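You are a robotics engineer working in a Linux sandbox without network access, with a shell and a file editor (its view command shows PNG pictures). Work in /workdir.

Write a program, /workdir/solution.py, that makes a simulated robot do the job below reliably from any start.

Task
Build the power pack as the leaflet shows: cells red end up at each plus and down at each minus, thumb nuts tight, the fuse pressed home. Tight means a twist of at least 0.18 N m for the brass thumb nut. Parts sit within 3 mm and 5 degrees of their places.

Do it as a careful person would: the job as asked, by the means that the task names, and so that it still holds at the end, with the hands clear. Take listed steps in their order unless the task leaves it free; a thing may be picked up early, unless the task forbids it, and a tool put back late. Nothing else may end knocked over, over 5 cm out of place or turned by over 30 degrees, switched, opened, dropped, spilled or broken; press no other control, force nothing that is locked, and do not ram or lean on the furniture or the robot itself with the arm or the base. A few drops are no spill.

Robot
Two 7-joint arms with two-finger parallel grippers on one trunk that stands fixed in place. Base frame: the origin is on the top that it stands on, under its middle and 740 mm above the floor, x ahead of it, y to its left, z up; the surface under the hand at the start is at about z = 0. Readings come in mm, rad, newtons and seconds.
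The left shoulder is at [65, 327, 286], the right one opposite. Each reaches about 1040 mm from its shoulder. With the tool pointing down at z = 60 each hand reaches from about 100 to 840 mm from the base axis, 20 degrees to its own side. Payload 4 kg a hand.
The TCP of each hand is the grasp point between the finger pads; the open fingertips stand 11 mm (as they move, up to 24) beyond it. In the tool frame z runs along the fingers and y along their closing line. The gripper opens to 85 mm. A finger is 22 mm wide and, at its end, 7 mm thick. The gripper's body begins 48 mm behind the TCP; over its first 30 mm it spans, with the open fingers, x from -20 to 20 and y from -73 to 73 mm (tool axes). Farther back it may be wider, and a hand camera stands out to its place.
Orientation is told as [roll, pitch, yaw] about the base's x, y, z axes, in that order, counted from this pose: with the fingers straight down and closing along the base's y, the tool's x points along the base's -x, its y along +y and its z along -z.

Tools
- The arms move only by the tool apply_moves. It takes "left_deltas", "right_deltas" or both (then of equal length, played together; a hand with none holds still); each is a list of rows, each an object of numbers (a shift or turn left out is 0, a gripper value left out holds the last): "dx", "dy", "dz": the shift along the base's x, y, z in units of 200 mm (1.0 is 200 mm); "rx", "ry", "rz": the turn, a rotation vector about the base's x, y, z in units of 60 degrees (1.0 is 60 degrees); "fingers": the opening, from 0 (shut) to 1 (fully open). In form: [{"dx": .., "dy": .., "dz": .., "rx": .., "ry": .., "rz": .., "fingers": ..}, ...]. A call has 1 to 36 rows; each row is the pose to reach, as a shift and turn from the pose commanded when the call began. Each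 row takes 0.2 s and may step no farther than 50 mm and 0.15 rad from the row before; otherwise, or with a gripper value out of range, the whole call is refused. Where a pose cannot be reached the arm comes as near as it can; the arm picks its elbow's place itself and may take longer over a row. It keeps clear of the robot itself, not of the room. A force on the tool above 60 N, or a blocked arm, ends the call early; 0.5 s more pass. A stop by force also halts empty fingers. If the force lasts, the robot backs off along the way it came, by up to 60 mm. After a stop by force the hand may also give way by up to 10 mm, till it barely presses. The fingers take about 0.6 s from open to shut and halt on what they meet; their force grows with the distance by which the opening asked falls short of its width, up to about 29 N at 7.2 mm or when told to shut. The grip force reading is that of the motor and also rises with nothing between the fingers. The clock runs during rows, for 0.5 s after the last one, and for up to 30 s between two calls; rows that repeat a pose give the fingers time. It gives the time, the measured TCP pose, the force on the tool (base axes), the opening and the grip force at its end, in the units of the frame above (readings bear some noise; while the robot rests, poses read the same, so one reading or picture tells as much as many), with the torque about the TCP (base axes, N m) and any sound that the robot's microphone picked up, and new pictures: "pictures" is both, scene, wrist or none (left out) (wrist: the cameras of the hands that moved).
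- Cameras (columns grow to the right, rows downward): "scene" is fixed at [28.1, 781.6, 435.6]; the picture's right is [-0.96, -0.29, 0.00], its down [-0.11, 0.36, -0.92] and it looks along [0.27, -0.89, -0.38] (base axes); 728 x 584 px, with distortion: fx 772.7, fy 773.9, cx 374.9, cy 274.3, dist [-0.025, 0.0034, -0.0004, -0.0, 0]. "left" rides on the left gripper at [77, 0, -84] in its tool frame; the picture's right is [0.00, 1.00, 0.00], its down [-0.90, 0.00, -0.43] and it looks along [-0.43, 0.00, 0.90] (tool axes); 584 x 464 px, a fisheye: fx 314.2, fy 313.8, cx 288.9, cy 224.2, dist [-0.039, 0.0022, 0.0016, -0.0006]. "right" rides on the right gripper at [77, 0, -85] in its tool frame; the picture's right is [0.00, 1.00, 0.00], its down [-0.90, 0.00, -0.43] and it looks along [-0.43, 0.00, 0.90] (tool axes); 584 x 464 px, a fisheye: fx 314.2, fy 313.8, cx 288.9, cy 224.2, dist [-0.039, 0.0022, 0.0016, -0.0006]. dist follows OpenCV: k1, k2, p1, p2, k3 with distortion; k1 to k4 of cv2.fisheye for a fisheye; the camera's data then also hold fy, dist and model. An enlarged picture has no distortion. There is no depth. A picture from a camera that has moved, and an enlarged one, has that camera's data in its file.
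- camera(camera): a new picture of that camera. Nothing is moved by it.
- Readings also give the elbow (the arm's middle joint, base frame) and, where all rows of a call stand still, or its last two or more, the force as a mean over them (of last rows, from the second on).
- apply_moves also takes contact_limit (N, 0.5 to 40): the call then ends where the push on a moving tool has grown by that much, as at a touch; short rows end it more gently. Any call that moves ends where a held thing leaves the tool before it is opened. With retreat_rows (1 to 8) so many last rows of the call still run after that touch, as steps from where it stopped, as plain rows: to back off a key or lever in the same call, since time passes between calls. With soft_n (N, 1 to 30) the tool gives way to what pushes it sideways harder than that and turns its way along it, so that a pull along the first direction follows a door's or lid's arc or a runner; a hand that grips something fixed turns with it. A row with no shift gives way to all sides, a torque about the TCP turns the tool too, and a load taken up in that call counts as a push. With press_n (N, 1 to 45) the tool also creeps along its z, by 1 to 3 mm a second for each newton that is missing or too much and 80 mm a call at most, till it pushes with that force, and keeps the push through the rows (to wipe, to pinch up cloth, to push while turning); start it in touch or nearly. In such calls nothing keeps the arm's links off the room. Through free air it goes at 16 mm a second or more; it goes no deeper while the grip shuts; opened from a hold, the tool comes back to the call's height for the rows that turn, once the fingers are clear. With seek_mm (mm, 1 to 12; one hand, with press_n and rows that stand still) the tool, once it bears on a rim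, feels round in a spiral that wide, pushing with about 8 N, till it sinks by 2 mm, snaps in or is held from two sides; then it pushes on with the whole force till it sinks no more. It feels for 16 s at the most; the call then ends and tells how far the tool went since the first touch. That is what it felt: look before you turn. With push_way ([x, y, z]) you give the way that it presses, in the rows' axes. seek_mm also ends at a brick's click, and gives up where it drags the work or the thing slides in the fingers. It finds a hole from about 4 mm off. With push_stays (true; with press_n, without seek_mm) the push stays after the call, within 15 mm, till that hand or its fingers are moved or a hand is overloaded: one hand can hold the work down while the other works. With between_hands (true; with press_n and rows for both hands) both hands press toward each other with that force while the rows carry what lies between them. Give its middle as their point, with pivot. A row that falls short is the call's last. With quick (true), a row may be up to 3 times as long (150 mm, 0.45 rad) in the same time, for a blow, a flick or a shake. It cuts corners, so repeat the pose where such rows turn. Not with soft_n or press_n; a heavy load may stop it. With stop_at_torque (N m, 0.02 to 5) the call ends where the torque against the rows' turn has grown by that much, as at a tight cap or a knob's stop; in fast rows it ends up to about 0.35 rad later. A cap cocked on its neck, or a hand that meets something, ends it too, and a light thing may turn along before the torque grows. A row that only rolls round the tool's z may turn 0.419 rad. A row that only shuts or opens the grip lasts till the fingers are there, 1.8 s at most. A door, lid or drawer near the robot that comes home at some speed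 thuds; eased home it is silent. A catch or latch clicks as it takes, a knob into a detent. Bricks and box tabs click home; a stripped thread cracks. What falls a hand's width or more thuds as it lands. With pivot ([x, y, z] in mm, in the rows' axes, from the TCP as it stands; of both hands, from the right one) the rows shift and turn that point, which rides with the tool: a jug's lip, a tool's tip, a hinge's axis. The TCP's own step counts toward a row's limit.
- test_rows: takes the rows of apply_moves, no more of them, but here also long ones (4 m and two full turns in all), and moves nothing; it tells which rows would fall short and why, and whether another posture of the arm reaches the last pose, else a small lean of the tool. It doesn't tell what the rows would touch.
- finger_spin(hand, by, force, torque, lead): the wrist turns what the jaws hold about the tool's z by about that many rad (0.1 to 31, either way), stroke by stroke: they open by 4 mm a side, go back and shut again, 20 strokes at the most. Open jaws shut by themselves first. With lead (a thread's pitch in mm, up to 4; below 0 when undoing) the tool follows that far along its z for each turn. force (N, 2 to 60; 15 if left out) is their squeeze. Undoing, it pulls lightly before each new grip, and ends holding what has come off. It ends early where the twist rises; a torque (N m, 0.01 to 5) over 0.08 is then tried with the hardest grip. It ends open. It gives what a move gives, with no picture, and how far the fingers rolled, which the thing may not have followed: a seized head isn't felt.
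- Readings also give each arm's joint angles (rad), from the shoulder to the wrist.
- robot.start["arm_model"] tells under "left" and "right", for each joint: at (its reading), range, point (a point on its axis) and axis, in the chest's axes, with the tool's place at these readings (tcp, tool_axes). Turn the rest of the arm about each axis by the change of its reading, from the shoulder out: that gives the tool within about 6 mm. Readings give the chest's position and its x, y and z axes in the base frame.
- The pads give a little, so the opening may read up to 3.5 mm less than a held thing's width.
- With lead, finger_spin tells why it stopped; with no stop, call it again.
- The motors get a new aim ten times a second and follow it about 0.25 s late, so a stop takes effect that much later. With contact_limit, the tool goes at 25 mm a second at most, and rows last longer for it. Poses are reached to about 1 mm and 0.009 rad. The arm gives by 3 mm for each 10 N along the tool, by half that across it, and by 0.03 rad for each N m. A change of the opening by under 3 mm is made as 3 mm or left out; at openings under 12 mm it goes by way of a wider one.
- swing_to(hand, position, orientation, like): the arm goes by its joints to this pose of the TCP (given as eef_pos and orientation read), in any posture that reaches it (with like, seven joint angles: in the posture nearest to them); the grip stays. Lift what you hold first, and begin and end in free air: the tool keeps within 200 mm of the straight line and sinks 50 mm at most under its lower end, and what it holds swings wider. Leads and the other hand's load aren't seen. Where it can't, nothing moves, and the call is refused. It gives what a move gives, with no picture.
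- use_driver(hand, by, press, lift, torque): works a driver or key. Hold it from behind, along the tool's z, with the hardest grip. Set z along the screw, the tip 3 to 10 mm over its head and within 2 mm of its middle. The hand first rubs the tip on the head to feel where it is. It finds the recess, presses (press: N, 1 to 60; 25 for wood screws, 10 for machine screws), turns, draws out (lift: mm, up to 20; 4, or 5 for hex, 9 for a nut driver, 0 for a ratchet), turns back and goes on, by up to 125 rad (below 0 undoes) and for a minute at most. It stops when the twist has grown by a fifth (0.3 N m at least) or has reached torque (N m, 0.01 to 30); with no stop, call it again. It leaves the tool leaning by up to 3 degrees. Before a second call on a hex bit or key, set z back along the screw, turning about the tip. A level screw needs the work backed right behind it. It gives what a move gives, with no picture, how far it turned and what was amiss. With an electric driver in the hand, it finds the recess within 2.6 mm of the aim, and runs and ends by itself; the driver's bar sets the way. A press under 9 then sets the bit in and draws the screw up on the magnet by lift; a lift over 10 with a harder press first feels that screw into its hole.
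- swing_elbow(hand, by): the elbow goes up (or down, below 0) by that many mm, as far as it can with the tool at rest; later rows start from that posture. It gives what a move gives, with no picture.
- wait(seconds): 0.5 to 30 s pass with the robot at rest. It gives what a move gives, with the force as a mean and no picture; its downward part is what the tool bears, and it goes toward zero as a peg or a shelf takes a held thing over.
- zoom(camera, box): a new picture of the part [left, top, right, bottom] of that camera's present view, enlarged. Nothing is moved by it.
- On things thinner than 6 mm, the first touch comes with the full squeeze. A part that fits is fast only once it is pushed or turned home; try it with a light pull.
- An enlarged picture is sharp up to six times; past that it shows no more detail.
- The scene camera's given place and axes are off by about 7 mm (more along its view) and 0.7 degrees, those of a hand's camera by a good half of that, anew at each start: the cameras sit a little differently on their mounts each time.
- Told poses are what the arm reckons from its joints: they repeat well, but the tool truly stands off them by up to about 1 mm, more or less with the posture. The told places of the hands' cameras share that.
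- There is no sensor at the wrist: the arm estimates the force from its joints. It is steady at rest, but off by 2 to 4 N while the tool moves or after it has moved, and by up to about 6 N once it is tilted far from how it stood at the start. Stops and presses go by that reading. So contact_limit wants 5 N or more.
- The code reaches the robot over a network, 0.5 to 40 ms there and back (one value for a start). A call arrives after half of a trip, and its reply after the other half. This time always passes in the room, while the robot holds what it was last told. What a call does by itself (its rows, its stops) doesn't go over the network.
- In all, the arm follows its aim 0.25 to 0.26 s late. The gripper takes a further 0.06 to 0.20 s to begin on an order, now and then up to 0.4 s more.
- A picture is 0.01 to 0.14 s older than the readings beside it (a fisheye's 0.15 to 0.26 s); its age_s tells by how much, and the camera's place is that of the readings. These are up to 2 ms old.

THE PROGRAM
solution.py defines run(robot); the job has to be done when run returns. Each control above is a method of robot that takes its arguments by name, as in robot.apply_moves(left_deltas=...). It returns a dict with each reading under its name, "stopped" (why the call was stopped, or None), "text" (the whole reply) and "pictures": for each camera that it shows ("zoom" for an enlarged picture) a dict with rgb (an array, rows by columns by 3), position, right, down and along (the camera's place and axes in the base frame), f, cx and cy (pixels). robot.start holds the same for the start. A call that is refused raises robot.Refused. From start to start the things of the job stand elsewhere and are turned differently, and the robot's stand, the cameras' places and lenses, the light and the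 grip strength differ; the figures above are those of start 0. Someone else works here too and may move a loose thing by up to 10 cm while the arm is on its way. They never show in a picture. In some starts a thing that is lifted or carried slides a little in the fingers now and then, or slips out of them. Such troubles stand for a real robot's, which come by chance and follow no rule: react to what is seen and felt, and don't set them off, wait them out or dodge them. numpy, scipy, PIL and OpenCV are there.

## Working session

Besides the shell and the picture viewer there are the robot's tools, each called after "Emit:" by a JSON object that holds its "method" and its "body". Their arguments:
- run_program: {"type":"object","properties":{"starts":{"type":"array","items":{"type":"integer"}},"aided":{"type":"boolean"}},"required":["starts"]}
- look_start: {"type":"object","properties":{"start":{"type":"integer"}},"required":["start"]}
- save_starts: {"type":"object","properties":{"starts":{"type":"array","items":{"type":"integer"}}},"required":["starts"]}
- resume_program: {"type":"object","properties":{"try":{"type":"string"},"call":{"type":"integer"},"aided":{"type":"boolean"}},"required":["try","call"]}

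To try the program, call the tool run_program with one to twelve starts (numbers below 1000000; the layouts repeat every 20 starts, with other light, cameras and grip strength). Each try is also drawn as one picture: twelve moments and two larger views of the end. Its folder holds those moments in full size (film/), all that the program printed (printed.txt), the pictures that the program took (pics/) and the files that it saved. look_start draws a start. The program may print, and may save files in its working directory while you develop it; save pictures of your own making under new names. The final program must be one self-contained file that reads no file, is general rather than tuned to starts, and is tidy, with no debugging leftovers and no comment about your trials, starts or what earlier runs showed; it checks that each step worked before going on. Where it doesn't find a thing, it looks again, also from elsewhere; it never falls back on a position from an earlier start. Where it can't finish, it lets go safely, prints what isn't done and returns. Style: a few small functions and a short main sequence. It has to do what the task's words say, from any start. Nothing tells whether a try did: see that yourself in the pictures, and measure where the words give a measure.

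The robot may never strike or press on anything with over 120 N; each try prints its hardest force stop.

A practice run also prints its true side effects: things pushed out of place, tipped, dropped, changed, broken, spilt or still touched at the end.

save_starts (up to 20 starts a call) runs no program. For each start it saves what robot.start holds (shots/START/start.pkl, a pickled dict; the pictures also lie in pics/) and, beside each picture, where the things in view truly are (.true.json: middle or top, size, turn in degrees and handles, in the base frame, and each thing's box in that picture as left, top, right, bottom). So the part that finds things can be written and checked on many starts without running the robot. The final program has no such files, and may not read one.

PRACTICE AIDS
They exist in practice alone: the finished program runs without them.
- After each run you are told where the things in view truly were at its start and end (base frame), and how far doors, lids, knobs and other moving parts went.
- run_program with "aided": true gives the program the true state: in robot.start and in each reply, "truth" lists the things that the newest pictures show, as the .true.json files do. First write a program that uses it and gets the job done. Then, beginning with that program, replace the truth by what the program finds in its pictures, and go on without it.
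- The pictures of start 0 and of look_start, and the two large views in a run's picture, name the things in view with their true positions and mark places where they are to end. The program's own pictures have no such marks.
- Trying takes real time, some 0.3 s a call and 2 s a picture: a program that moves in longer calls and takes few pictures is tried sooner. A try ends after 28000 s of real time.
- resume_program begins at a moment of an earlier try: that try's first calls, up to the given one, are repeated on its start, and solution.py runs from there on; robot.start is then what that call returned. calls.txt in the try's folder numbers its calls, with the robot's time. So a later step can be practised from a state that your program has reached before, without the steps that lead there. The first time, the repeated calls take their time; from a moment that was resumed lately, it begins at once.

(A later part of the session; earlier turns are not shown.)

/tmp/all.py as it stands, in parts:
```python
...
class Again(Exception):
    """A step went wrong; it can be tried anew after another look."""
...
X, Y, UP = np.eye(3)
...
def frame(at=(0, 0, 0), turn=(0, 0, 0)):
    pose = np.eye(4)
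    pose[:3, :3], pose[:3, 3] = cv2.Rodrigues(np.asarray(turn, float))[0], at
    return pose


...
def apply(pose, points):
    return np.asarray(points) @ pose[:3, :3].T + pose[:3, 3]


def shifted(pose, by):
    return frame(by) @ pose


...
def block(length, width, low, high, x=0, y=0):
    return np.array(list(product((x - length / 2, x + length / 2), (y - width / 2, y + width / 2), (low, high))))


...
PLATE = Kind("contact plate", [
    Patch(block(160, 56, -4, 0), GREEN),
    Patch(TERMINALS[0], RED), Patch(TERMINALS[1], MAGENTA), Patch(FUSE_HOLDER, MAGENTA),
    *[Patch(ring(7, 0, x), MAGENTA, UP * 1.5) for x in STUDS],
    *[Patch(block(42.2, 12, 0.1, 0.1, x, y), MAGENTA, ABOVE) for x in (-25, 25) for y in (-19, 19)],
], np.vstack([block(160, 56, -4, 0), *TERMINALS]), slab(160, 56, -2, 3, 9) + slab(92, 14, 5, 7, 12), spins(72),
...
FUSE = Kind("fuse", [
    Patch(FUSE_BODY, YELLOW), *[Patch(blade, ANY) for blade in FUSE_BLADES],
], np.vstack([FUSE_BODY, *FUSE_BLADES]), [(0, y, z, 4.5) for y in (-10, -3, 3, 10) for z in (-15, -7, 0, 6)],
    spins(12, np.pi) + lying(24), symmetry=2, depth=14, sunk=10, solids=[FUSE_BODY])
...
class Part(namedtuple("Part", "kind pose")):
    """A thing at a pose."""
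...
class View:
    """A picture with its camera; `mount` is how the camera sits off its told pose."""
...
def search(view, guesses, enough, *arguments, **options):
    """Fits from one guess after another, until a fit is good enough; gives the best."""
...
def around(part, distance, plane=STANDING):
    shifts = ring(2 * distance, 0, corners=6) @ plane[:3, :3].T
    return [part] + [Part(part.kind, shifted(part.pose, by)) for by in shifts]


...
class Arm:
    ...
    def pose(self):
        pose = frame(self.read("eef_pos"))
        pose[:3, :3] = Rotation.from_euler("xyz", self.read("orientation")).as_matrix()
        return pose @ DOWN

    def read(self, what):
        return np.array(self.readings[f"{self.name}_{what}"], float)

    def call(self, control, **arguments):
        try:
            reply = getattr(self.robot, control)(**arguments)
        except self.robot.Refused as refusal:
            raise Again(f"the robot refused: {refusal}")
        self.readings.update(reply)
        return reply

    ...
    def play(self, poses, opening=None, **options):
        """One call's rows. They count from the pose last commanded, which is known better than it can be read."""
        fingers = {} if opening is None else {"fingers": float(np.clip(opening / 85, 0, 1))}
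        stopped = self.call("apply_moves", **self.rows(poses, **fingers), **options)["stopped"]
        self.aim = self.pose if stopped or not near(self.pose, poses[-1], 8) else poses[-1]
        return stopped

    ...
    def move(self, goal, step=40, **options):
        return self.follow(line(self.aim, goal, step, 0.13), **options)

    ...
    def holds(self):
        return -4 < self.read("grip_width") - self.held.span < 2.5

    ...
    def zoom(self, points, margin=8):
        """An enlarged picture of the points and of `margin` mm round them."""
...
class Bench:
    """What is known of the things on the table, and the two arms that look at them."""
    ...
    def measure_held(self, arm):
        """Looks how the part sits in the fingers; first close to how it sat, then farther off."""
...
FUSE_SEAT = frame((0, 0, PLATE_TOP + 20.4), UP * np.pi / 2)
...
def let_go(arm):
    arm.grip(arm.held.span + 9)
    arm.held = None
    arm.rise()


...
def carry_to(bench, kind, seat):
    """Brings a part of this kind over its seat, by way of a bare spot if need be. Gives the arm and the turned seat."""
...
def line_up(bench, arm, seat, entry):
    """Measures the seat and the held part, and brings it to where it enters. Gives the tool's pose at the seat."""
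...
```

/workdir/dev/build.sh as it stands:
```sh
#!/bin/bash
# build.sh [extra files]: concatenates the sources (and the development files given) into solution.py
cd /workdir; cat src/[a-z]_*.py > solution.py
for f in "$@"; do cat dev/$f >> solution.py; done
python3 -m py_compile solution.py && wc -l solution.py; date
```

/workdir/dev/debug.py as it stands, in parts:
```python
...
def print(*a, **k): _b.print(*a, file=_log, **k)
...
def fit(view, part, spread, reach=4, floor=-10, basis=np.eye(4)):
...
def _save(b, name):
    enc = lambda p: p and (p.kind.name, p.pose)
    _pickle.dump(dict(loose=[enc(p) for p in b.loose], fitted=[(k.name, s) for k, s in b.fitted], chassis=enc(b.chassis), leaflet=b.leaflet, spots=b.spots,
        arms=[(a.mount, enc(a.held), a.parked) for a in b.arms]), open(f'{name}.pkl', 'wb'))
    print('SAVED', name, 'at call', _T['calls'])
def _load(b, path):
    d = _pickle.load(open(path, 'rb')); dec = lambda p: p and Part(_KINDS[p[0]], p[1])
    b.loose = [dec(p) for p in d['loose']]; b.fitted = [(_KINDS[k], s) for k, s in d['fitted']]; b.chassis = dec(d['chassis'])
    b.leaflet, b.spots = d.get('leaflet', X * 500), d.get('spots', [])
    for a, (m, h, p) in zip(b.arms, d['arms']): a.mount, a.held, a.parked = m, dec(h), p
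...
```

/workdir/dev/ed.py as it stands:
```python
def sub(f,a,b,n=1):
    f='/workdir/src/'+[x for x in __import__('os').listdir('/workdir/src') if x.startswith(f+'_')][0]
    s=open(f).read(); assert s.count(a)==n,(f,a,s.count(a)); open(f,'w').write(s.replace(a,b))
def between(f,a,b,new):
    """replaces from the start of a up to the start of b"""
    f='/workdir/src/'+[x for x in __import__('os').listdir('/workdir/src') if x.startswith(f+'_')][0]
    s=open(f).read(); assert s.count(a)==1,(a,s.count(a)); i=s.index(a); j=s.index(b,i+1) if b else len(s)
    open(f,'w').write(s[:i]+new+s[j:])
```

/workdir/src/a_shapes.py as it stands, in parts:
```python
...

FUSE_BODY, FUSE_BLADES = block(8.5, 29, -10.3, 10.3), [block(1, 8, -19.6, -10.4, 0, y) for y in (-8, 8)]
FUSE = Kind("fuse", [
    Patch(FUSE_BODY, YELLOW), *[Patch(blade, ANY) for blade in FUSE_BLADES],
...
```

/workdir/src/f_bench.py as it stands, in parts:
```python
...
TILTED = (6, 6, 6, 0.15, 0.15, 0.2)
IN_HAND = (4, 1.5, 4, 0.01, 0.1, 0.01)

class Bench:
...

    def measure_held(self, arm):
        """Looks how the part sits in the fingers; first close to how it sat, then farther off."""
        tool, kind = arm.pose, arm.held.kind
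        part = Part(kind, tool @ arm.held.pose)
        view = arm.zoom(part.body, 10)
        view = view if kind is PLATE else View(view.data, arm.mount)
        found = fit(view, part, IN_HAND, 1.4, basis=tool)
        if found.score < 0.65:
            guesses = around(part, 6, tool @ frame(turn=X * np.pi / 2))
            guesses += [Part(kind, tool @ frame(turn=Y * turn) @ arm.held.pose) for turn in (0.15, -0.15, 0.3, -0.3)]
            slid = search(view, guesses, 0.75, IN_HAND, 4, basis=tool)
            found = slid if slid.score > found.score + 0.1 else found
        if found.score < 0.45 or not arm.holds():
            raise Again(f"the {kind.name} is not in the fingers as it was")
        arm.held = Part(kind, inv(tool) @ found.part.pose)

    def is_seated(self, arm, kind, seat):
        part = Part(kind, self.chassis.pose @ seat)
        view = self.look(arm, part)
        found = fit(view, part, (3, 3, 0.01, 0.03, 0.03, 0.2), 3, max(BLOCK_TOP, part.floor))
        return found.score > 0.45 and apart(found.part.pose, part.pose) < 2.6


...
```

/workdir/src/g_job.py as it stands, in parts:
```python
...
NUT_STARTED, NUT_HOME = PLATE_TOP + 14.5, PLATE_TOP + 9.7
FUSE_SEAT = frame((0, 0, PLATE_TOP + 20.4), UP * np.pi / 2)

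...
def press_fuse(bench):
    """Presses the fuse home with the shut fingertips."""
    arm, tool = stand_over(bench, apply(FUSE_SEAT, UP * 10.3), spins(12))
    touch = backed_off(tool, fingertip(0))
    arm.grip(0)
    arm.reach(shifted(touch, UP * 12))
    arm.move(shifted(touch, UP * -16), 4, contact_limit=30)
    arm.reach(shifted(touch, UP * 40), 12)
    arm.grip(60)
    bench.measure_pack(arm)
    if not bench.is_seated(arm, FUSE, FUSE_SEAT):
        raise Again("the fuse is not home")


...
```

```bash
cd /workdir; cat dev/debug.py; cat dev/ed.py; cat dev/sum.sh; cat dev/log.py; cat dev/off.py; cat dev/exp11.py; ls dev runs | head -120
```

```text
# ======================= development layer =======================
import time as _time, pickle as _pickle, sys as _sys
np.set_printoptions(suppress=True, precision=2, linewidth=200)
_T = {'t': 0, 'truth': None, 'n': 0, 'pics': [], 'calls': 0}
import builtins as _b
_log = open('log.txt', 'w', buffering=1)
def print(*a, **k): _b.print(*a, file=_log, **k)
_call = Arm.call
def _logged(self, control, **a):
    _T['calls'] += 1
    try: r = _call(self, control, **a)
    except Again as e:
        print('  !!', control, e); raise
    if r.get('truth'): _T['truth'] = r['truth']
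    if control == 'test_rows':
        if 'short' in r['text']: print('  test_rows', self.name, r['text'][:230])
    elif control in ('wait', 'zoom', 'camera') and not _T.get('all'): pass
    elif 'time' in r:
        rows = a.get(self.name + '_deltas', [])
        opts = {k: v for k, v in a.items() if 'deltas' not in k and k != 'hand'}
        known = ('time', 'left_', 'right_', 'chest')
        extra = [l for l in r['text'].split('\n') if not l.startswith(known) and 'joints allow' not in l]
        extra = [l.replace('the force on the tool', 'F')[:150] for l in extra]
        if control == 'swing_elbow': extra = [self.read('joint angles'), self.read('elbow')]
        print(f"  #{_T['calls']} {r['time']:.1f} {self.name[0]} {control[:5]} n{len(rows)} {opts or ''} p{self.read('eef_pos')} o{np.degrees(self.read('orientation')).round(1)} F{self.read('force')} M{self.read('moment')} w{self.read('grip_width')}/{self.read('gripper_force')} q{self.read('joint angles').round(1)}", *extra)
    return r
Arm.call = _logged
_fit = fit
def fit(view, part, spread, reach=4, floor=-10, basis=np.eye(4)):
    f = _fit(view, part, spread, reach, floor, basis)
    if _T.get('quiet'): return f
    d = inv(basis)[:3, :3] @ (f.part.at - part.at); w = inv(basis)[:3, :3] @ turn_between(part.pose, f.part.pose)
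    _T['n'] += 1
    print(f"  fit{_T['n']} {part.kind.name} s={f.score:.2f} at{f.part.at} d{d} turn{np.degrees(w).round(1)} z{f.part.pose[:3,2]}")
    ims = []
    for m in [f.match]:
        view = m.view; im = view.data['rgb'][:, :, ::-1].copy()
        try:
            pts = outline(view, part.kind, f.part.pose)[0]; world = apply(f.part.pose, pts); px = view.project(world)
            for u, ok in zip(px, view.shows(world, px) & (world[:, 2] > floor)):
                cv2.circle(im, tuple(int(np.clip(x, -999, 999) * 16) for x in u), 14, (0, 0, 255) if ok else (255, 0, 0), -1, cv2.LINE_AA, 4)
            for u in m.edges[abs(m.misfit(f.part.pose, view.pose)) < max(0.35, m.size)]: cv2.circle(im, tuple(int(x * 16) for x in u), 16, (0, 255, 0), -1, cv2.LINE_AA, 4)
        except Exception as e: print('draw', e)
        ims.append(cv2.resize(im, (int(im.shape[1] * 584 / im.shape[0]), 584)))
    cv2.imwrite(f"fit{_T['n']:03d}.jpg", np.hstack(ims))
    return f
_KINDS = {k.name: k for k in (CELL, TUBE, PLATE, NUT, FUSE, CHASSIS)}
def _save(b, name):
    enc = lambda p: p and (p.kind.name, p.pose)
    _pickle.dump(dict(loose=[enc(p) for p in b.loose], fitted=[(k.name, s) for k, s in b.fitted], chassis=enc(b.chassis), leaflet=b.leaflet, spots=b.spots,
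        arms=[(a.mount, enc(a.held), a.parked) for a in b.arms]), open(f'{name}.pkl', 'wb'))
    print('SAVED', name, 'at call', _T['calls'])
def _load(b, path):
    d = _pickle.load(open(path, 'rb')); dec = lambda p: p and Part(_KINDS[p[0]], p[1])
    b.loose = [dec(p) for p in d['loose']]; b.fitted = [(_KINDS[k], s) for k, s in d['fitted']]; b.chassis = dec(d['chassis'])
    b.leaflet, b.spots = d.get('leaflet', X * 500), d.get('spots', [])
    for a, (m, h, p) in zip(b.arms, d['arms']): a.mount, a.held, a.parked = m, dec(h), p
_insist = insist
def insist(bench, action, *arguments):
    k = _T['step'] = _T.get('step', -1) + 1
    print(f'STEP {k} {action.__name__} {arguments[0].name if arguments and hasattr(arguments[0], "name") else ""} real {_time.time() - _T["t0"]:.0f}')
    _save(bench, f'step{k:02d}')
    return _insist(bench, action, *arguments)
_T['t0'] = _time.time()
_survey = Bench.survey
def _s(self):
    _survey(self)
    print('SURVEY leaflet', self.leaflet, 'spots', len(self.spots), [(p.kind.name[:4], *p.at[:2].astype(int).tolist(), round(p.pose[2, 2])) for p in self.loose])
Bench.survey = _s
_first_plan = first_plan
def first_plan(bench, part, goals):
    t = _time.time(); p = _first_plan(bench, part, goals)
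    print('  PLAN', part.kind.name, part.at, goals[0][1][:3, 3] if goals else None, p and (p.arm.name, round(float(p.cost), 2), 'lean', round(np.degrees(lean_of(p.grasp))), round(np.degrees(lean_of(p.end)))), f'{_time.time() - t:.1f}s')
    return p
_feel = Arm.feel
def _f(self, goal, force):
    r = _feel(self, goal, force); print(f'  FEEL left {r:.1f}'); return r
Arm.feel = _f
_is_seated = Bench.is_seated
def _i(self, arm, kind, seat):
    r = _is_seated(self, arm, kind, seat); at = (self.chassis.pose @ seat)[:3, 3]
    t = min(_T['truth'] or [{}], key=lambda t: norm(np.array(t.get('centre', (0, 0, 0))) - at))
    print('  SEATED', kind.name, r, 'at', at, 'up' if seat[2, 2] > 0 else 'down', 'truth', t.get('name'), t.get('centre'), t.get('tilt')); return r
Bench.is_seated = _i
_solve = solve_mount
def solve_mount(fits):
    m, e = _solve(fits); print('  MOUNT', m[:3, 3], turn_between(np.eye(4), m) * 1000, round(e, 2)); return m, e
def _resume(robot, folder, first, last=99, skip=()):
    """goes on from the state saved before a step"""
    bench = Bench(robot); _load(bench, f'/workdir/runs/{folder}/step{first:02d}.pkl')
    for k, step in enumerate(steps()):
        _T['step'] = k - 1
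        if first <= k <= last and k not in skip and not insist(bench, *step[1:]): break
    _save(bench, 'end')
    return bench
def _truth_parts(truth):
    out = []
    for t in truth:
        c = np.array(t['centre'], float); yaw = np.radians(t['yaw']); n = t['name']
        if 'chassis' in n: out.append(Part(CHASSIS, frame([c[0], c[1], 0], UP * yaw)))
        elif n == 'pack cell' and t['tilt'] in (0, 180): out.append(Part(CELL, frame(c - [0, 0, .5]) @ (FLIPPED if t['tilt'] else np.eye(4))))
        elif 'tube' in n: out.append(Part(TUBE, frame(c)))
        elif 'plate' in n: out.append(Part(PLATE, frame([c[0], c[1], c[2] - 4], UP * yaw)))
        elif 'nut' in n: out.append(Part(NUT, frame(c + [0, 0, 2])))
        elif 'fuse' in n:
            P = frame(c, UP * yaw) @ frame(turn=X * np.radians(t['tilt'])) @ spin(np.pi / 2) @ frame((0, 0, 4.6))
            out.append(Part(FUSE, P))
    return out
def sub(f,a,b,n=1):
    f='/workdir/src/'+[x for x in __import__('os').listdir('/workdir/src') if x.startswith(f+'_')][0]
    s=open(f).read(); assert s.count(a)==n,(f,a,s.count(a)); open(f,'w').write(s.replace(a,b))
def between(f,a,b,new):
    """replaces from the start of a up to the start of b"""
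    f='/workdir/src/'+[x for x in __import__('os').listdir('/workdir/src') if x.startswith(f+'_')][0]
    s=open(f).read(); assert s.count(a)==1,(a,s.count(a)); i=s.index(a); j=s.index(b,i+1) if b else len(s)
    open(f,'w').write(s[:i]+new+s[j:])
#!/bin/bash
# sum.sh run-folder-prefix : short account of tries
for d in /workdir/runs/$1*; do echo "== $(basename $d) $(grep '^STEP' $d/log.txt | tail -1)"; grep -h "^STEP\|Trouble\|Not done\|!!\|Error\|thud\|crack\|left the tool" $d/log.txt | sed 's/^STEP \([0-9]*\) .*/S\1/; s/^ *\(#[0-9]* [0-9.]*\) .* \(heard.*\|stopped in.*\)/\1 \2/; s/; the commanded.*//; s/^Trouble: //' | cut -c1-${2:-120} | awk '/^S[0-9]/{s=$0;next}{print s": "$0}' | uniq -c | sed 's/^ *1 //; s/^ *//'; tail -n 8 $d/printed.txt | cut -c1-200; done
#!/usr/bin/env python3
"""log.py try from to [width]: compact log between two line numbers or patterns"""
import sys,re,glob
d=glob.glob('/workdir/runs/*'+sys.argv[1]+'*')[0]; L=open(d+'/log.txt').read().split('\n')
def pos(p,after=0):
    if p.isdigit(): return int(p)
    for i in range(after,len(L)):
        if re.search(p,L[i]): return i
    return len(L)
a=pos(sys.argv[2]); b=pos(sys.argv[3],a+1); w=int(sys.argv[4]) if len(sys.argv)>4 else 170
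fits=[]
def tidy(s): return re.sub(r'\[ +','[',re.sub(r' +',' ',s.strip())).replace(' ]',']').replace('. ',' ').replace('.]',']')
def flush():
    global fits
    if fits:
        kinds={}
        for f in fits: kinds.setdefault(f.split(' s=')[0].split(' ',1)[1],[]).append(f)
        for k,fs in kinds.items(): print('  ',max(fs,key=lambda f:float(f.split(' s=')[1][:4]))[:w],f'(of {len(fs)})' if len(fs)>1 else '')
    fits=[]
for l in L[a:b]:
    t=tidy(l)
    if t.startswith('fit'): fits.append(t); continue
    flush()
    if t.startswith(('test_rows','SAVED')): continue
    if 'q' not in sys.argv[5:]: t=re.sub(r' q\[[^]]*\]','',t)
    if 'M' not in sys.argv[5:]: t=re.sub(r' M\[[^]]*\]','',t)
    t=re.sub(r'stopped in row (\d+) \(\w+ hand\): ',r'STOP\1 ',t).replace('F changed by as much as was','touch').replace("'contact_limit'",'c').replace(' apply','')
    t=re.sub(r'touch given[^;]*;?|; the commanded.*','touch',t)
    print(t[:w])
flush()
"""offline harness: loads the sources without running"""
import glob,pickle,json,sys,os,time
import numpy as np
np.set_printoptions(suppress=True, precision=2, linewidth=200)
src=''.join(open(f).read() for f in sorted(glob.glob('/workdir/src/[a-z]_*.py')))
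open('/tmp/all.py','w').write(src)
exec(compile(src,'/tmp/all.py','exec'))
class Fake:
    class Refused(Exception): pass
    def __init__(s,n): s.start=pickle.load(open(f'/workdir/shots/{n}/start.pkl','rb'))
    def camera(s,camera): return {'pictures':s.start['pictures']}
def load_pic(path):
    d=json.load(open(path+'.json')); d['rgb']=cv2.imread(path+'.png')[:,:,::-1]
    return d

def run(robot):
    bench = Bench(robot); _load(bench, '/workdir/runs/031_start50/held.pkl')
    arm = bench.busy_arm
    turn = min(FUSE.turns, key=lambda t: norm(turn_between(arm.pose @ arm.held.pose, bench.chassis.pose @ FUSE_SEAT @ t)))
    seat = FUSE_SEAT @ turn
    tool = line_up(bench, arm, seat, 12)
    off = (bench.chassis.pose @ seat)[:3, 0] * OFFSET
    tool = shifted(tool, off)
    arm.reach(shifted(tool, UP * 15))
    print('tool', tool[:3, 3], 'across', (bench.chassis.pose @ seat)[:3, 0])
    arm.move(shifted(tool, UP * -2), 8, contact_limit=6)
    arm.play([arm.aim] * 3, press_n=20, seek_mm=4, push_way=[0, 0, -1]); print(arm.readings['text'][:600])
    arm.aim = arm.pose
    arm.play([arm.aim])
    print(arm.move(shifted(arm.aim, UP * 8), 8, contact_limit=6))
    arm.call('wait', seconds=0.5); print(arm.read('force'))
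    bench.measure_held(arm)
OFFSET = 1.5
dev:
build.sh
debug.py
ed.py
exp1.py
exp10.py
exp11.py
exp12.py
exp2.py
exp3.py
exp4.py
exp5.py
exp6.py
exp7.py
exp8.py
exp9.py
fuse_geo.py
fuse_held.pkl
fuse_held2.pkl
geo1.py
geo2.py
held_data.py
lib0.py
log.py
off.py
q1.pkl
scenes0.png
scenes1.png
scenes2.png
scenes3.png
sheet.py
sum.sh
tile.py
tscan.py
v.png
vis0.py

runs:
002_start1
003_start12
004_start12
005_start8
006_start8
007_start8
008_start8
009_start8
010_start8
011_start8
012_start8
013_start8
014_start8
015_start8
016_start8
017_start8
018_start8
019_start8
020_start8
021_start8
022_start20
022_start21
022_start22
023_start24
023_start25
023_start26
023_start29
023_start35
023_start36
023_start37
023_start38
024_start28
025_start28
026_start28
027_start44
027_start46
027_start56
027_start57
028_start44
028_start45
028_start46
028_start49
028_start55
028_start56
028_start57
028_start58
029_start28
030_start40
030_start41
030_start42
030_start43
030_start45
030_start47
030_start49
030_start50
030_start56
030_start57
031_start50
032_start50
033_start50
```

```bash
cd /workdir; cat dev/held_data.py dev/fuse_geo.py; ls runs/030_start50 | head -20; ls runs/030_start50/pics | wc -l; nproc; free -g
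```

```text
"""collects the in-hand pictures of earlier tries with the poses that were logged"""
exec(open('/workdir/dev/off.py').read())
import re
def vec(s): return np.array(s.split(),float)
def collect(folder,name,width):
    L=open(folder+'/log.txt').read().split('\n'); pics=[]
    for j in sorted(glob.glob(folder+'/pics/*_zoom.json'),key=lambda p:int(os.path.basename(p).split('_')[0])):
        d=json.load(open(j)); pics.append((j[:-5],np.array(d['position']),d['f']))
    st=pickle.load(open(folder+'/step01.pkl','rb')); mounts={'l':st['arms'][0][0],'r':st['arms'][1][0]}
    out=[]; last=None; used=-1; fresh=False; grasp=None; lastw=0
    for l in L:
        m=re.match(r'\s*#(\d+) [\d.]+ ([lr]) \w+ .*p\[([^]]*)\] o\[([^]]*)\].* w([\d.]+)/',l)
        if m:
            P=frame(vec(m[3])); P[:3,:3]=Rotation.from_euler('xyz',vec(m[4]),degrees=True).as_matrix(); P=P@DOWN
            last=(m[2],P,float(m[5]),int(m[1])); fresh=True
        m=re.match(r'\s*fit(\d+) '+name+r' s=([\d.]+) at\[([^]]*)\] d\[([^]]*)\] turn\[([^]]*)\] z\[([^]]*)\]',l)
        if m and fresh and abs(last[2]-width)<1.2 and norm(vec(m[3])-last[1][:3,3])<60:
            fresh=False; cam=apply(last[1],[77,0,-84.5])
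            c=[(i,p) for i,p in enumerate(pics) if i>used and norm(p[1]-cam)<3]
            if not c: continue
            c=[x for x in c if x[0]<=c[0][0]+2]; i,p=max(c,key=lambda x:x[1][2]) if name!='thumb nut' else c[-1]; used=i
            z=unit(vec(m[6])); y=last[1][:3,1]; y=unit(y-z*(y@z))
            out.append(dict(pic=p[0],arm=last[0],tool=last[1],pose=axes(vec(m[3]),y,z),mount=mounts[last[0]],call=last[3],fit=int(m[1]),score=float(m[2]),run=os.path.basename(folder)))
    return out
if __name__=='__main__':
    D=[e for f in sorted(glob.glob('/workdir/runs/030_*'))+sorted(glob.glob('/workdir/runs/028_*')) for e in collect(f,'fuse',29.2)]
    pickle.dump(D,open('/workdir/dev/fuse_held.pkl','wb'))
    for k,e in enumerate(D):
        h=inv(e['tool'])@e['pose']; print(k,e['run'],e['call'],e['arm'],e['score'],h[:3,3],round(np.degrees(np.arctan2(h[0,2],h[2,2])),1),os.path.basename(e['pic']))
exec(open('/workdir/dev/off.py').read())
from scipy.optimize import least_squares
D=pickle.load(open('dev/fuse_held.pkl','rb'))
def model(p,W=29.2):
    T,H,c,bi,bo,bl=p
    body=np.vstack([block(T,W-2*c,-H/2+c,H/2-c),block(T-2*c,W,-H/2+c,H/2-c),block(T-2*c,W-2*c,-H/2,H/2)])
    blades=[block(0.8,bo-bi,-H/2-bl,-H/2-.1,0,s*(bo+bi)/2) for s in(-1,1)]
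    return Kind('fuse',[Patch(body,YELLOW),*[Patch(b,ANY) for b in blades]],np.vstack([body,*blades]),solids=[block(T,W,-H/2,H/2)])
def best(e,kind):
    v=e['view']; tool=e['tool']; g=[Part(kind,shifted(e['pose'],tool[:3,1]*dy)) for dy in(0,1.5,-1.5,3,-3)]
    f=max((fit(v,x,(4,1.5,4,.01,.1,.01),r,basis=tool) for x in g for r in (1.4,3)),key=lambda f:f.score); return f
p=np.array([8.9,21,0.7,4.05,12.15,9.0])
for e in D: e['view']=View(load_pic(e['pic']),e['mount'])
for it in range(3):
    kind=model(p); F=[best(e,kind) for e in D]
    for e,f in zip(D,F): e['pose']=f.part.pose
    print('scores',np.round([f.score for f in F],2))
    good=[(e,f) for e,f in zip(D,F) if f.score>0.7]
    # residual of each measured edge point against the projected outline of the model
    def res(x):
        k=model(x[:6]); out=[]
        for i,(e,f) in enumerate(good):
            c=x[6+4*i:10+4*i]; B=e['tool'][:3,:3]
            P=frame(f.part.at+B@c[:3],B[:,1]*c[3]/20)@shifted(f.part.pose,-f.part.at); v=e['view']
            hulls=[cv2.convexHull(v.project(apply(P,q.corners)).astype(np.float32)*16) for q in k.patches]
            if 'own' not in e or e['it']!=it:
                m=f.match; ok=abs(m.misfit(f.part.pose,v.pose))<0.4; e['pts']=m.edges[ok]; e['it']=it
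                e['own']=[int(np.argmin([abs(cv2.pointPolygonTest(h,(float(u[0]*16),float(u[1]*16)),True)) for h in hulls])) for u in e['pts']]
            out+=[cv2.pointPolygonTest(hulls[o],(float(u[0]*16),float(u[1]*16)),True)/16*f.match.size for o,u in zip(e['own'],e['pts'])]
            out+=list(c*0.02)
        return np.array(out)
    x0=np.r_[p,np.zeros(4*len(good))]
    from scipy.sparse import lil_matrix
    r0=res(x0); S=lil_matrix((len(r0),len(x0)),dtype=int); S[:,:6]=1; a=0
    for i,(e,f) in enumerate(good): n=len(e['pts'])+4; S[a:a+n,6+4*i:10+4*i]=1; a+=n
    r=least_squares(lambda x:res(x-100),x0+100,jac_sparsity=S,diff_step=2e-4,loss='soft_l1',f_scale=0.08,max_nfev=15); p=r.x[:6]-100
    print(it,len(good),p,'rms',np.median(abs(r.fun)))
for e in D: del e['view']
pickle.dump(D,open('dev/fuse_held2.pkl','wb'))
for k,(e,f) in enumerate(zip(D,F)):
    h=inv(e['tool'])@e['pose']; print(k,e['run'][4:],e['call'],e['arm'],round(f.score,2),h[:3,3],round(np.degrees(np.arctan2(h[0,2],h[2,2])),1))
calls.txt
film
film.png
fit001.jpg
fit002.jpg
fit003.jpg
fit004.jpg
fit005.jpg
fit006.jpg
fit007.jpg
fit008.jpg
fit009.jpg
fit010.jpg
fit011.jpg
fit012.jpg
fit013.jpg
fit014.jpg
fit015.jpg
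fit016.jpg
fit017.jpg
272
2
               total        used        free      shared  buff/cache   available
Mem:               3           0           3           0           0           3
Swap:              0           0           0
```

View /workdir/runs/030_start50/film.png

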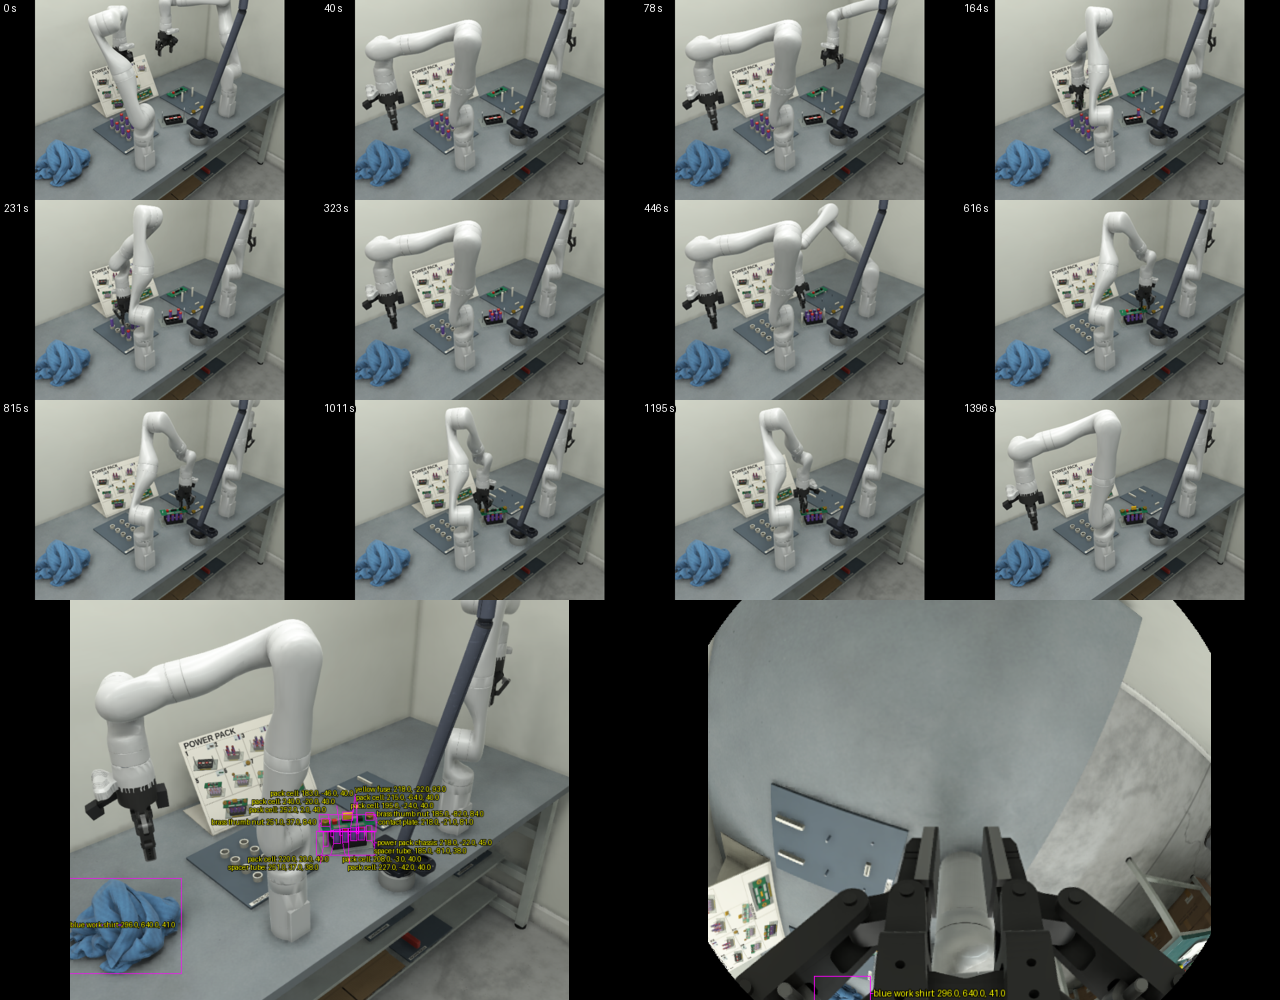

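```bash
cd /workdir; for s in 40 41 43 45 47 49 50 56; do echo "=== $s"; grep -n "contact_limit': 26\|contact_limit': 30\|SEATED fuse" runs/030_start$s/log.txt | sed 's/ q\[[^]]*\]//; s/ M\[[^]]*\]//; s/  */ /g' | cut -c1-330; done
```

```text
=== 40
838: #659 1397.8 l apply n4 {'contact_limit': 26} p[232.2 14.3 107.1] o[ 0.1 -44.1 116.2] F[-1.2 1.6 -0.4] w29.2/31.2 heard: snap stopped in row 4 (left hand): F changed by as much as was asked; the commanded pose now lies on the row's line, as far along as the tool got
848: #668 1408.2 l apply n8 {'contact_limit': 30} p[221.6 34.1 131.7] o[ -0.2 0. 116.1] F[-2. 1. 3.8] w0.0/20.9 stopped in row 8 (left hand): F changed by as much as was asked; the commanded pose now lies on the row's line, as far along as the tool got
853: SEATED fuse True at [220.72 34.52 97.59] up truth yellow fuse [223.0, 34.0, 93.0] 0
=== 41
881: #636 1341.2 l apply n4 {'contact_limit': 26} p[296.8 -50.5 106.4] o[ -0.1 -47.6 -142.1] F[-1.3 -0.5 1.6] w29.3/34.8 heard: snap stopped in row 4 (left hand): F changed by as much as was asked; the commanded pose now lies on the row's line, as far along as the tool got
891: #645 1351.9 l apply n8 {'contact_limit': 30} p[277.5 -67.4 131.1] o[ 0.1 0.4 -142.3] F[-1.8 1. 2.6] w0.0/24.8 stopped in row 8 (left hand): F changed by as much as was asked; the commanded pose now lies on the row's line, as far along as the tool got
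897: SEATED fuse True at [277.98 -66.08 97.4 ] up truth yellow fuse [277.0, -67.0, 93.0] 0
=== 43
859: #667 1421.3 r apply n4 {'contact_limit': 26} p[384.5 -6.3 108.5] o[ 1.1 -37.7 -69.3] F[-4.2 3.2 20.4] w29.2/27.5
879: #680 1434.7 r apply n4 {'contact_limit': 26} p[385.8 -8.9 115.4] o[ 0.9 -40.8 -68.9] F[-0.8 -0.9 -1.7] w29.2/27.7 stopped in row 4 (right hand): F changed by as much as was asked; the commanded pose now lies on the row's line, as far along as the tool got
899: #693 1448.4 r apply n4 {'contact_limit': 26} p[385.7 -8.2 104.9] o[ 1.3 -41.9 -69.5] F[-2.6 2.1 -2.1] w29.2/28.3 stopped in row 4 (right hand): F changed by as much as was asked; the commanded pose now lies on the row's line, as far along as the tool got
955: #724 1494.7 r apply n4 {'contact_limit': 26} p[384.6 -5. 108.5] o[ 0.4 -38.1 -68.5] F[-5.5 1.6 18.9] w29.2/27.3
970: #737 1507.8 r apply n4 {'contact_limit': 26} p[383.9 -7.2 116.5] o[ 0.4 -39.7 -68.5] F[-1.1 -1. -1.4] w29.2/27.9 stopped in row 4 (right hand): F changed by as much as was asked; the commanded pose now lies on the row's line, as far along as the tool got
990: #750 1521.5 r apply n4 {'contact_limit': 26} p[385.9 -8.4 104.8] o[ 0.3 -42.3 -68.6] F[-1.3 0.5 -9.8] w29.2/27.6 stopped in row 4 (right hand): F changed by as much as was asked; the commanded pose now lies on the row's line, as far along as the tool got
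1114: #802 1597.2 r apply n4 {'contact_limit': 26} p[268.5 -26.1 107.2] o[ 0.6 -39.1 -163.6] F[ 1.8 -0.5 19.8] w29.2/28.3
1130: #815 1613.4 r apply n4 {'contact_limit': 26} p[264.6 -28.6 105. ] o[ -0.1 -43.7 -163.4] F[ -2.1 -1.3 -10.1] w29.2/27.7 heard: snap stopped in row 4 (right hand): F changed by as much as was asked; the commanded pose now lies on the row's line, as far along as the tool got
1140: #824 1624.5 r apply n8 {'contact_limit': 30} p[242.8 -35. 131.6] o[ -0.2 1. -164.2] F[-2.8 1.2 0.4] w0.0/18.3 stopped in row 8 (right hand): F changed by as much as was asked; the commanded pose now lies on the row's line, as far along as the tool got
1145: SEATED fuse True at [243.27 -35.88 98.34] up truth yellow fuse [243.0, -34.0, 93.0] 0
=== 45
807: #642 1311.5 r apply n4 {'contact_limit': 26} p[354.4 -47.5 107.1] o[ 0.7 49.6 -16.6] F[-1.1 -2.1 0.4] w29.3/34.3 heard: snap stopped in row 4 (right hand): F changed by as much as was asked; the commanded pose now lies on the row's line, as far along as the tool got
816: #650 1320.8 r apply n7 {'contact_limit': 30} p[333.2 -42.1 131.2] o[ 0.1 0.4 -17.9] F[-1.1 -0.9 3.1] w0.0/25.4 stopped in row 7 (right hand): F changed by as much as was asked; the commanded pose now lies on the row's line, as far along as the tool got
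821: SEATED fuse True at [332.97 -42.73 97.05] up truth yellow fuse [334.0, -41.0, 93.0] 0
=== 47
788: #630 1339.7 l apply n4 {'contact_limit': 26} p[232. -71.1 100.2] o[ -0.3 -55.2 -99.2] F[ 2.5 -1.5 3.5] w29.2/25.9 stopped in row 4 (left hand): F changed by as much as was asked; the commanded pose now lies on the row's line, as far along as the tool got
839: #662 1391.8 l apply n4 {'contact_limit': 26} p[231.6 -73.9 102. ] o[ 1. -49.3 -100.6] F[ 0.6 0.4 23.7] w29.2/25.8 heard: snap
849: #671 1403.5 l apply n8 {'contact_limit': 30} p[228.6 -99.9 130.4] o[ 0.3 0.6 -129.3] F[ 0. 5.7 27.8] w0.0/15.7
868: #704 1456.1 r apply n8 {'contact_limit': 30} p[226.7 -98.1 131.3] o[ 0.3 0.5 -99.3] F[ 0.7 -1.6 3.1] w0.0/16.4 stopped in row 8 (right hand): F changed by as much as was asked; the commanded pose now lies on the row's line, as far along as the tool got
873: SEATED fuse True at [226.36 -98.4 97.35] up truth yellow fuse [228.0, -97.0, 93.0] 0
=== 49
858: #676 1357.4 l apply n4 {'contact_limit': 26} p[319. -3.3 108. ] o[ 0.5 -47.1 121.9] F[-0.8 2. 0.7] w29.2/37.7 heard: snap stopped in row 4 (left hand): F changed by as much as was asked; the commanded pose now lies on the row's line, as far along as the tool got
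868: #685 1367.7 l apply n8 {'contact_limit': 30} p[306.6 17.9 130.9] o[ 0.1 -0.4 122.5] F[0. 2.4 1. ] w0.0/27.9 stopped in row 8 (left hand): F changed by as much as was asked; the commanded pose now lies on the row's line, as far along as the tool got
873: SEATED fuse True at [305.8 18.82 97.4 ] up truth yellow fuse [305.0, 18.0, 93.0] 0
=== 50
769: #606 1283.8 l apply n4 {'contact_limit': 26} p[237.9 -32.1 116.4] o[ 0.1 -42.6 149.5] F[-0.5 -1.4 -1.4] w29.1/38.8 stopped in row 4 (left hand): F changed by as much as was asked; the commanded pose now lies on the row's line, as far along as the tool got
784: #619 1298.8 l apply n4 {'contact_limit': 26} p[237.3 -32.1 115.2] o[ 0.4 -43.2 149.9] F[ 0.6 1.8 -1.9] w29.1/38.9 stopped in row 4 (left hand): F changed by as much as was asked; the commanded pose now lies on the row's line, as far along as the tool got
799: #632 1313.7 l apply n4 {'contact_limit': 26} p[237.9 -31.8 114.5] o[ -0.3 -42.6 150.1] F[ 0.2 -1.3 -1.4] w29.1/38.4 stopped in row 4 (left hand): F changed by as much as was asked; the commanded pose now lies on the row's line, as far along as the tool got
849: #663 1359.6 l apply n4 {'contact_limit': 26} p[237.4 -31.9 115.6] o[ 0.3 -42.2 149.6] F[ 0.6 2.2 -1.3] w29.1/38.8 stopped in row 4 (left hand): F changed by as much as was asked; the commanded pose now lies on the row's line, as far along as the tool got
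865: #677 1375.7 l apply n4 {'contact_limit': 26} p[235. -31.7 105.3] o[ 0.1 -44.3 149.7] F[-2.2 1.2 0.5] w29.1/38.8 heard: snap stopped in row 4 (left hand): F changed by as much as was asked; the commanded pose now lies on the row's line, as far along as the tool got
875: #686 1386.2 l apply n8 {'contact_limit': 30} p[217.4 -23. 131.3] o[ 0.2 0.3 150.2] F[-3. -1.9 1.1] w0.0/28.6 stopped in row 8 (left hand): F changed by as much as was asked; the commanded pose now lies on the row's line, as far along as the tool got
880: SEATED fuse True at [217.57 -22.48 97.6 ] up truth yellow fuse [218.0, -22.0, 93.0] 0
=== 56
824: #614 1292.9 l apply n4 {'contact_limit': 26} p[178.8 -52.1 117.2] o[ 0.2 -41.7 130.3] F[-0.9 0.1 -1.8] w29.1/23.5 stopped in row 4 (left hand): F changed by as much as was asked; the commanded pose now lies on the row's line, as far along as the tool got
845: #627 1307.5 l apply n4 {'contact_limit': 26} p[177.7 -51.9 104.1] o[ 0.2 -44.9 130.5] F[-1.3 -1. -6.2] w29.1/24.2 heard: snap stopped in row 4 (left hand): F changed by as much as was asked; the commanded pose now lies on the row's line, as far along as the tool got
855: #636 1318.1 l apply n8 {'contact_limit': 30} p[163.8 -37.3 131.3] o[ 0.1 0.3 130.6] F[-1.2 0. 0.4] w0.0/13.3 stopped in row 8 (left hand): F changed by as much as was asked; the commanded pose now lies on the row's line, as far along as the tool got
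860: SEATED fuse True at [163.59 -36.41 97.66] up truth yellow fuse [163.0, -35.0, 93.0] 0
```

```bash
cd /workdir; cp -r src src_030; python3 - <<'E'
exec(open('dev/ed.py').read())
between('a','FUSE_BODY, FUSE_BLADES =','FUSE = Kind','''FUSE_BODY = np.vstack([block(8.6, 28.4, -10.2, 10.2), block(7.8, 29.2, -10.2, 10.2), block(7.8, 28.4, -10.6, 10.6)])
FUSE_BLADES = [block(0.8, 8.3, -19.7, -10.7, 0, y) for y in (-8.2, 8.2)]
''')
sub('g','PLATE_TOP + 20.4','PLATE_TOP + 20.6')
sub('g','UP * 10.3','UP * 10.6')
sub('f','IN_HAND = (4, 1.5, 4, 0.01, 0.1, 0.01)','SLID = (3, 1, 3, 0.01, 0.01, 0.01)\nSWUNG = (4, 1, 4, 0.01, 0.1, 0.01)')
between('f','    def measure_held','    def is_seated','''    def measure_held(self, arm):
        """Looks how the part sits in the fingers: much as it sat, unless it has clearly slid or swung."""
        view = arm.zoom(apply(arm.pose, arm.held.body), 10)
        tool, kind = arm.pose, arm.held.kind
        view, part = view if kind is PLATE else View(view.data, arm.mount), Part(kind, tool @ arm.held.pose)
        slid = around(part, 5, tool @ frame(turn=X * np.pi / 2))
        swung = [Part(kind, tool @ frame(turn=Y * turn) @ arm.held.pose) for turn in (0, 0.2, -0.2, 0.4, -0.4, 0.6, -0.6)]
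        found = fit(view, part, SLID, 1.4, basis=tool)
        for guesses, spread in ((slid, SLID), (swung, SWUNG)):
            if found.score < 0.7:
                moved = search(view, guesses, 0.8, spread, 4, basis=tool)
                found = moved if moved.score > max(0.55, found.score + 0.12) else found
        if found.score < 0.4 or not arm.holds():
            raise Again(f"the {kind.name} is not in the fingers as it was")
        arm.held = Part(kind, inv(tool) @ found.part.pose)

''')
E
cat > dev/exp13.py <<'E'

def run(robot):
    bench = Bench(robot); _load(bench, '/workdir/runs/030_start50/step16.pkl')
    arm, seat = carry_to(bench, FUSE, FUSE_SEAT)
    _save(bench, 'held')
    tool = line_up(bench, arm, seat, 10)
    across = (bench.chassis.pose @ seat)[:3, 0]
    res = []
    for off in np.arange(-3.5, 3.6, 0.5):
        goal = shifted(tool, across * off)
        arm.move(shifted(goal, UP * 13)); arm.call('wait', seconds=0.5)
        st = arm.move(shifted(goal, UP * 3), 8, contact_limit=6)
        arm.call('wait', seconds=0.5)
        d = arm.pose[:3, 3] - tool[:3, 3]
        print('PECK', off, 'across %.2f' % (d @ across), 'height %.2f' % d[2], bool(st), arm.read('force'))
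        res.append((d[2], off))
        arm.move(shifted(arm.aim, UP * (tool[2, 3] + 13 - arm.aim[2, 3])), 4, contact_limit=8)
    bench.measure_held(arm)
    good = [o for h, o in res if h < min(res)[0] + 1]
    goal = shifted(tool, across * np.mean(good))
    arm.move(shifted(goal, UP * 13))
    for h in np.arange(10, -9, -1.0):
        arm.play([shifted(goal, UP * h)] * 3)
        print('PUSH', h, 'height %.2f' % (arm.pose[2, 3] - tool[2, 3]), arm.read('force'), 'snap' in arm.readings['text'])
    arm.play([arm.pose])
    let_go(arm)
E
dev/build.sh debug.py exp13.py
```

```text
1391 solution.py
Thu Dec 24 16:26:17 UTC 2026
```

Emit:
{"method": "resume_program", "body": {"try": "030_start50", "call": 568, "aided": true}}

```text
start 50: the program ran to its end; ended at 1381 s after 139 calls; force stops 0; side effects: none; picture: runs/034_start50/film.png
truly, at the start (base frame, mm): power pack chassis middle [219.0, -20.0, 45.0], turned 63.0 degrees; pack cell middle [251.0, 285.0, 41.0], turned -87.0 degrees; pack cell middle [255.0, 216.0, 41.0], turned -87.0 degrees; pack cell middle [301.0, 288.0, 41.0], turned -87.0 degrees; pack cell middle [305.0, 218.0, 41.0], turned -87.0 degrees; pack cell middle [351.0, 291.0, 41.0], turned -87.0 degrees; pack cell middle [355.0, 221.0, 41.0], turned -87.0 degrees; pack cell middle [401.0, 293.0, 41.0], turned -87.0 degrees; pack cell middle [404.0, 223.0, 41.0], turned -87.0 degrees; contact plate middle [430.0, -266.0, 28.0], turned -90.0 degrees; spacer tube middle [335.0, -216.0, 42.0], turned -90.0 degrees; spacer tube middle [335.0, -316.0, 42.0], turned -90.0 degrees; brass thumb nut middle [191.0, -172.0, 16.0], turned 114.0 degrees; brass thumb nut middle [205.0, -362.0, 16.0], turned 9.0 degrees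; yellow fuse middle [197.0, -254.0, 13.0], turned -90.0 degrees; power pack leaflet middle [607.0, 50.0, 133.0], turned -92.0 degrees
truly, at the end (base frame, mm): power pack chassis middle [218.0, -22.0, 45.0], turned 61.0 degrees; pack cell middle [208.0, -3.0, 40.0], turned -86.0 degrees; pack cell middle [252.0, 2.0, 40.0], turned 32.0 degrees; pack cell middle [220.0, 20.0, 40.0], turned -85.0 degrees; pack cell middle [195.0, -24.0, 40.0], turned -129.0 degrees; pack cell middle [215.0, -64.0, 40.0], turned -102.0 degrees; pack cell middle [240.0, -20.0, 40.0], turned -68.0 degrees; pack cell middle [227.0, -42.0, 40.0], turned 164.0 degrees; pack cell middle [183.0, -46.0, 40.0], turned 4.0 degrees; contact plate middle [218.0, -21.0, 81.0], turned -120.0 degrees; spacer tube middle [251.0, 37.0, 38.0], turned -90.0 degrees; spacer tube middle [185.0, -81.0, 38.0], turned -77.0 degrees; brass thumb nut middle [250.0, 37.0, 84.0], turned 88.0 degrees; brass thumb nut middle [185.0, -81.0, 84.0], turned -31.0 degrees; yellow fuse middle [265.0, -52.0, 6.0], turned -100.0 degrees; pack parts board middle [335.0, -266.0, 14.0], turned -90.0 degrees
```

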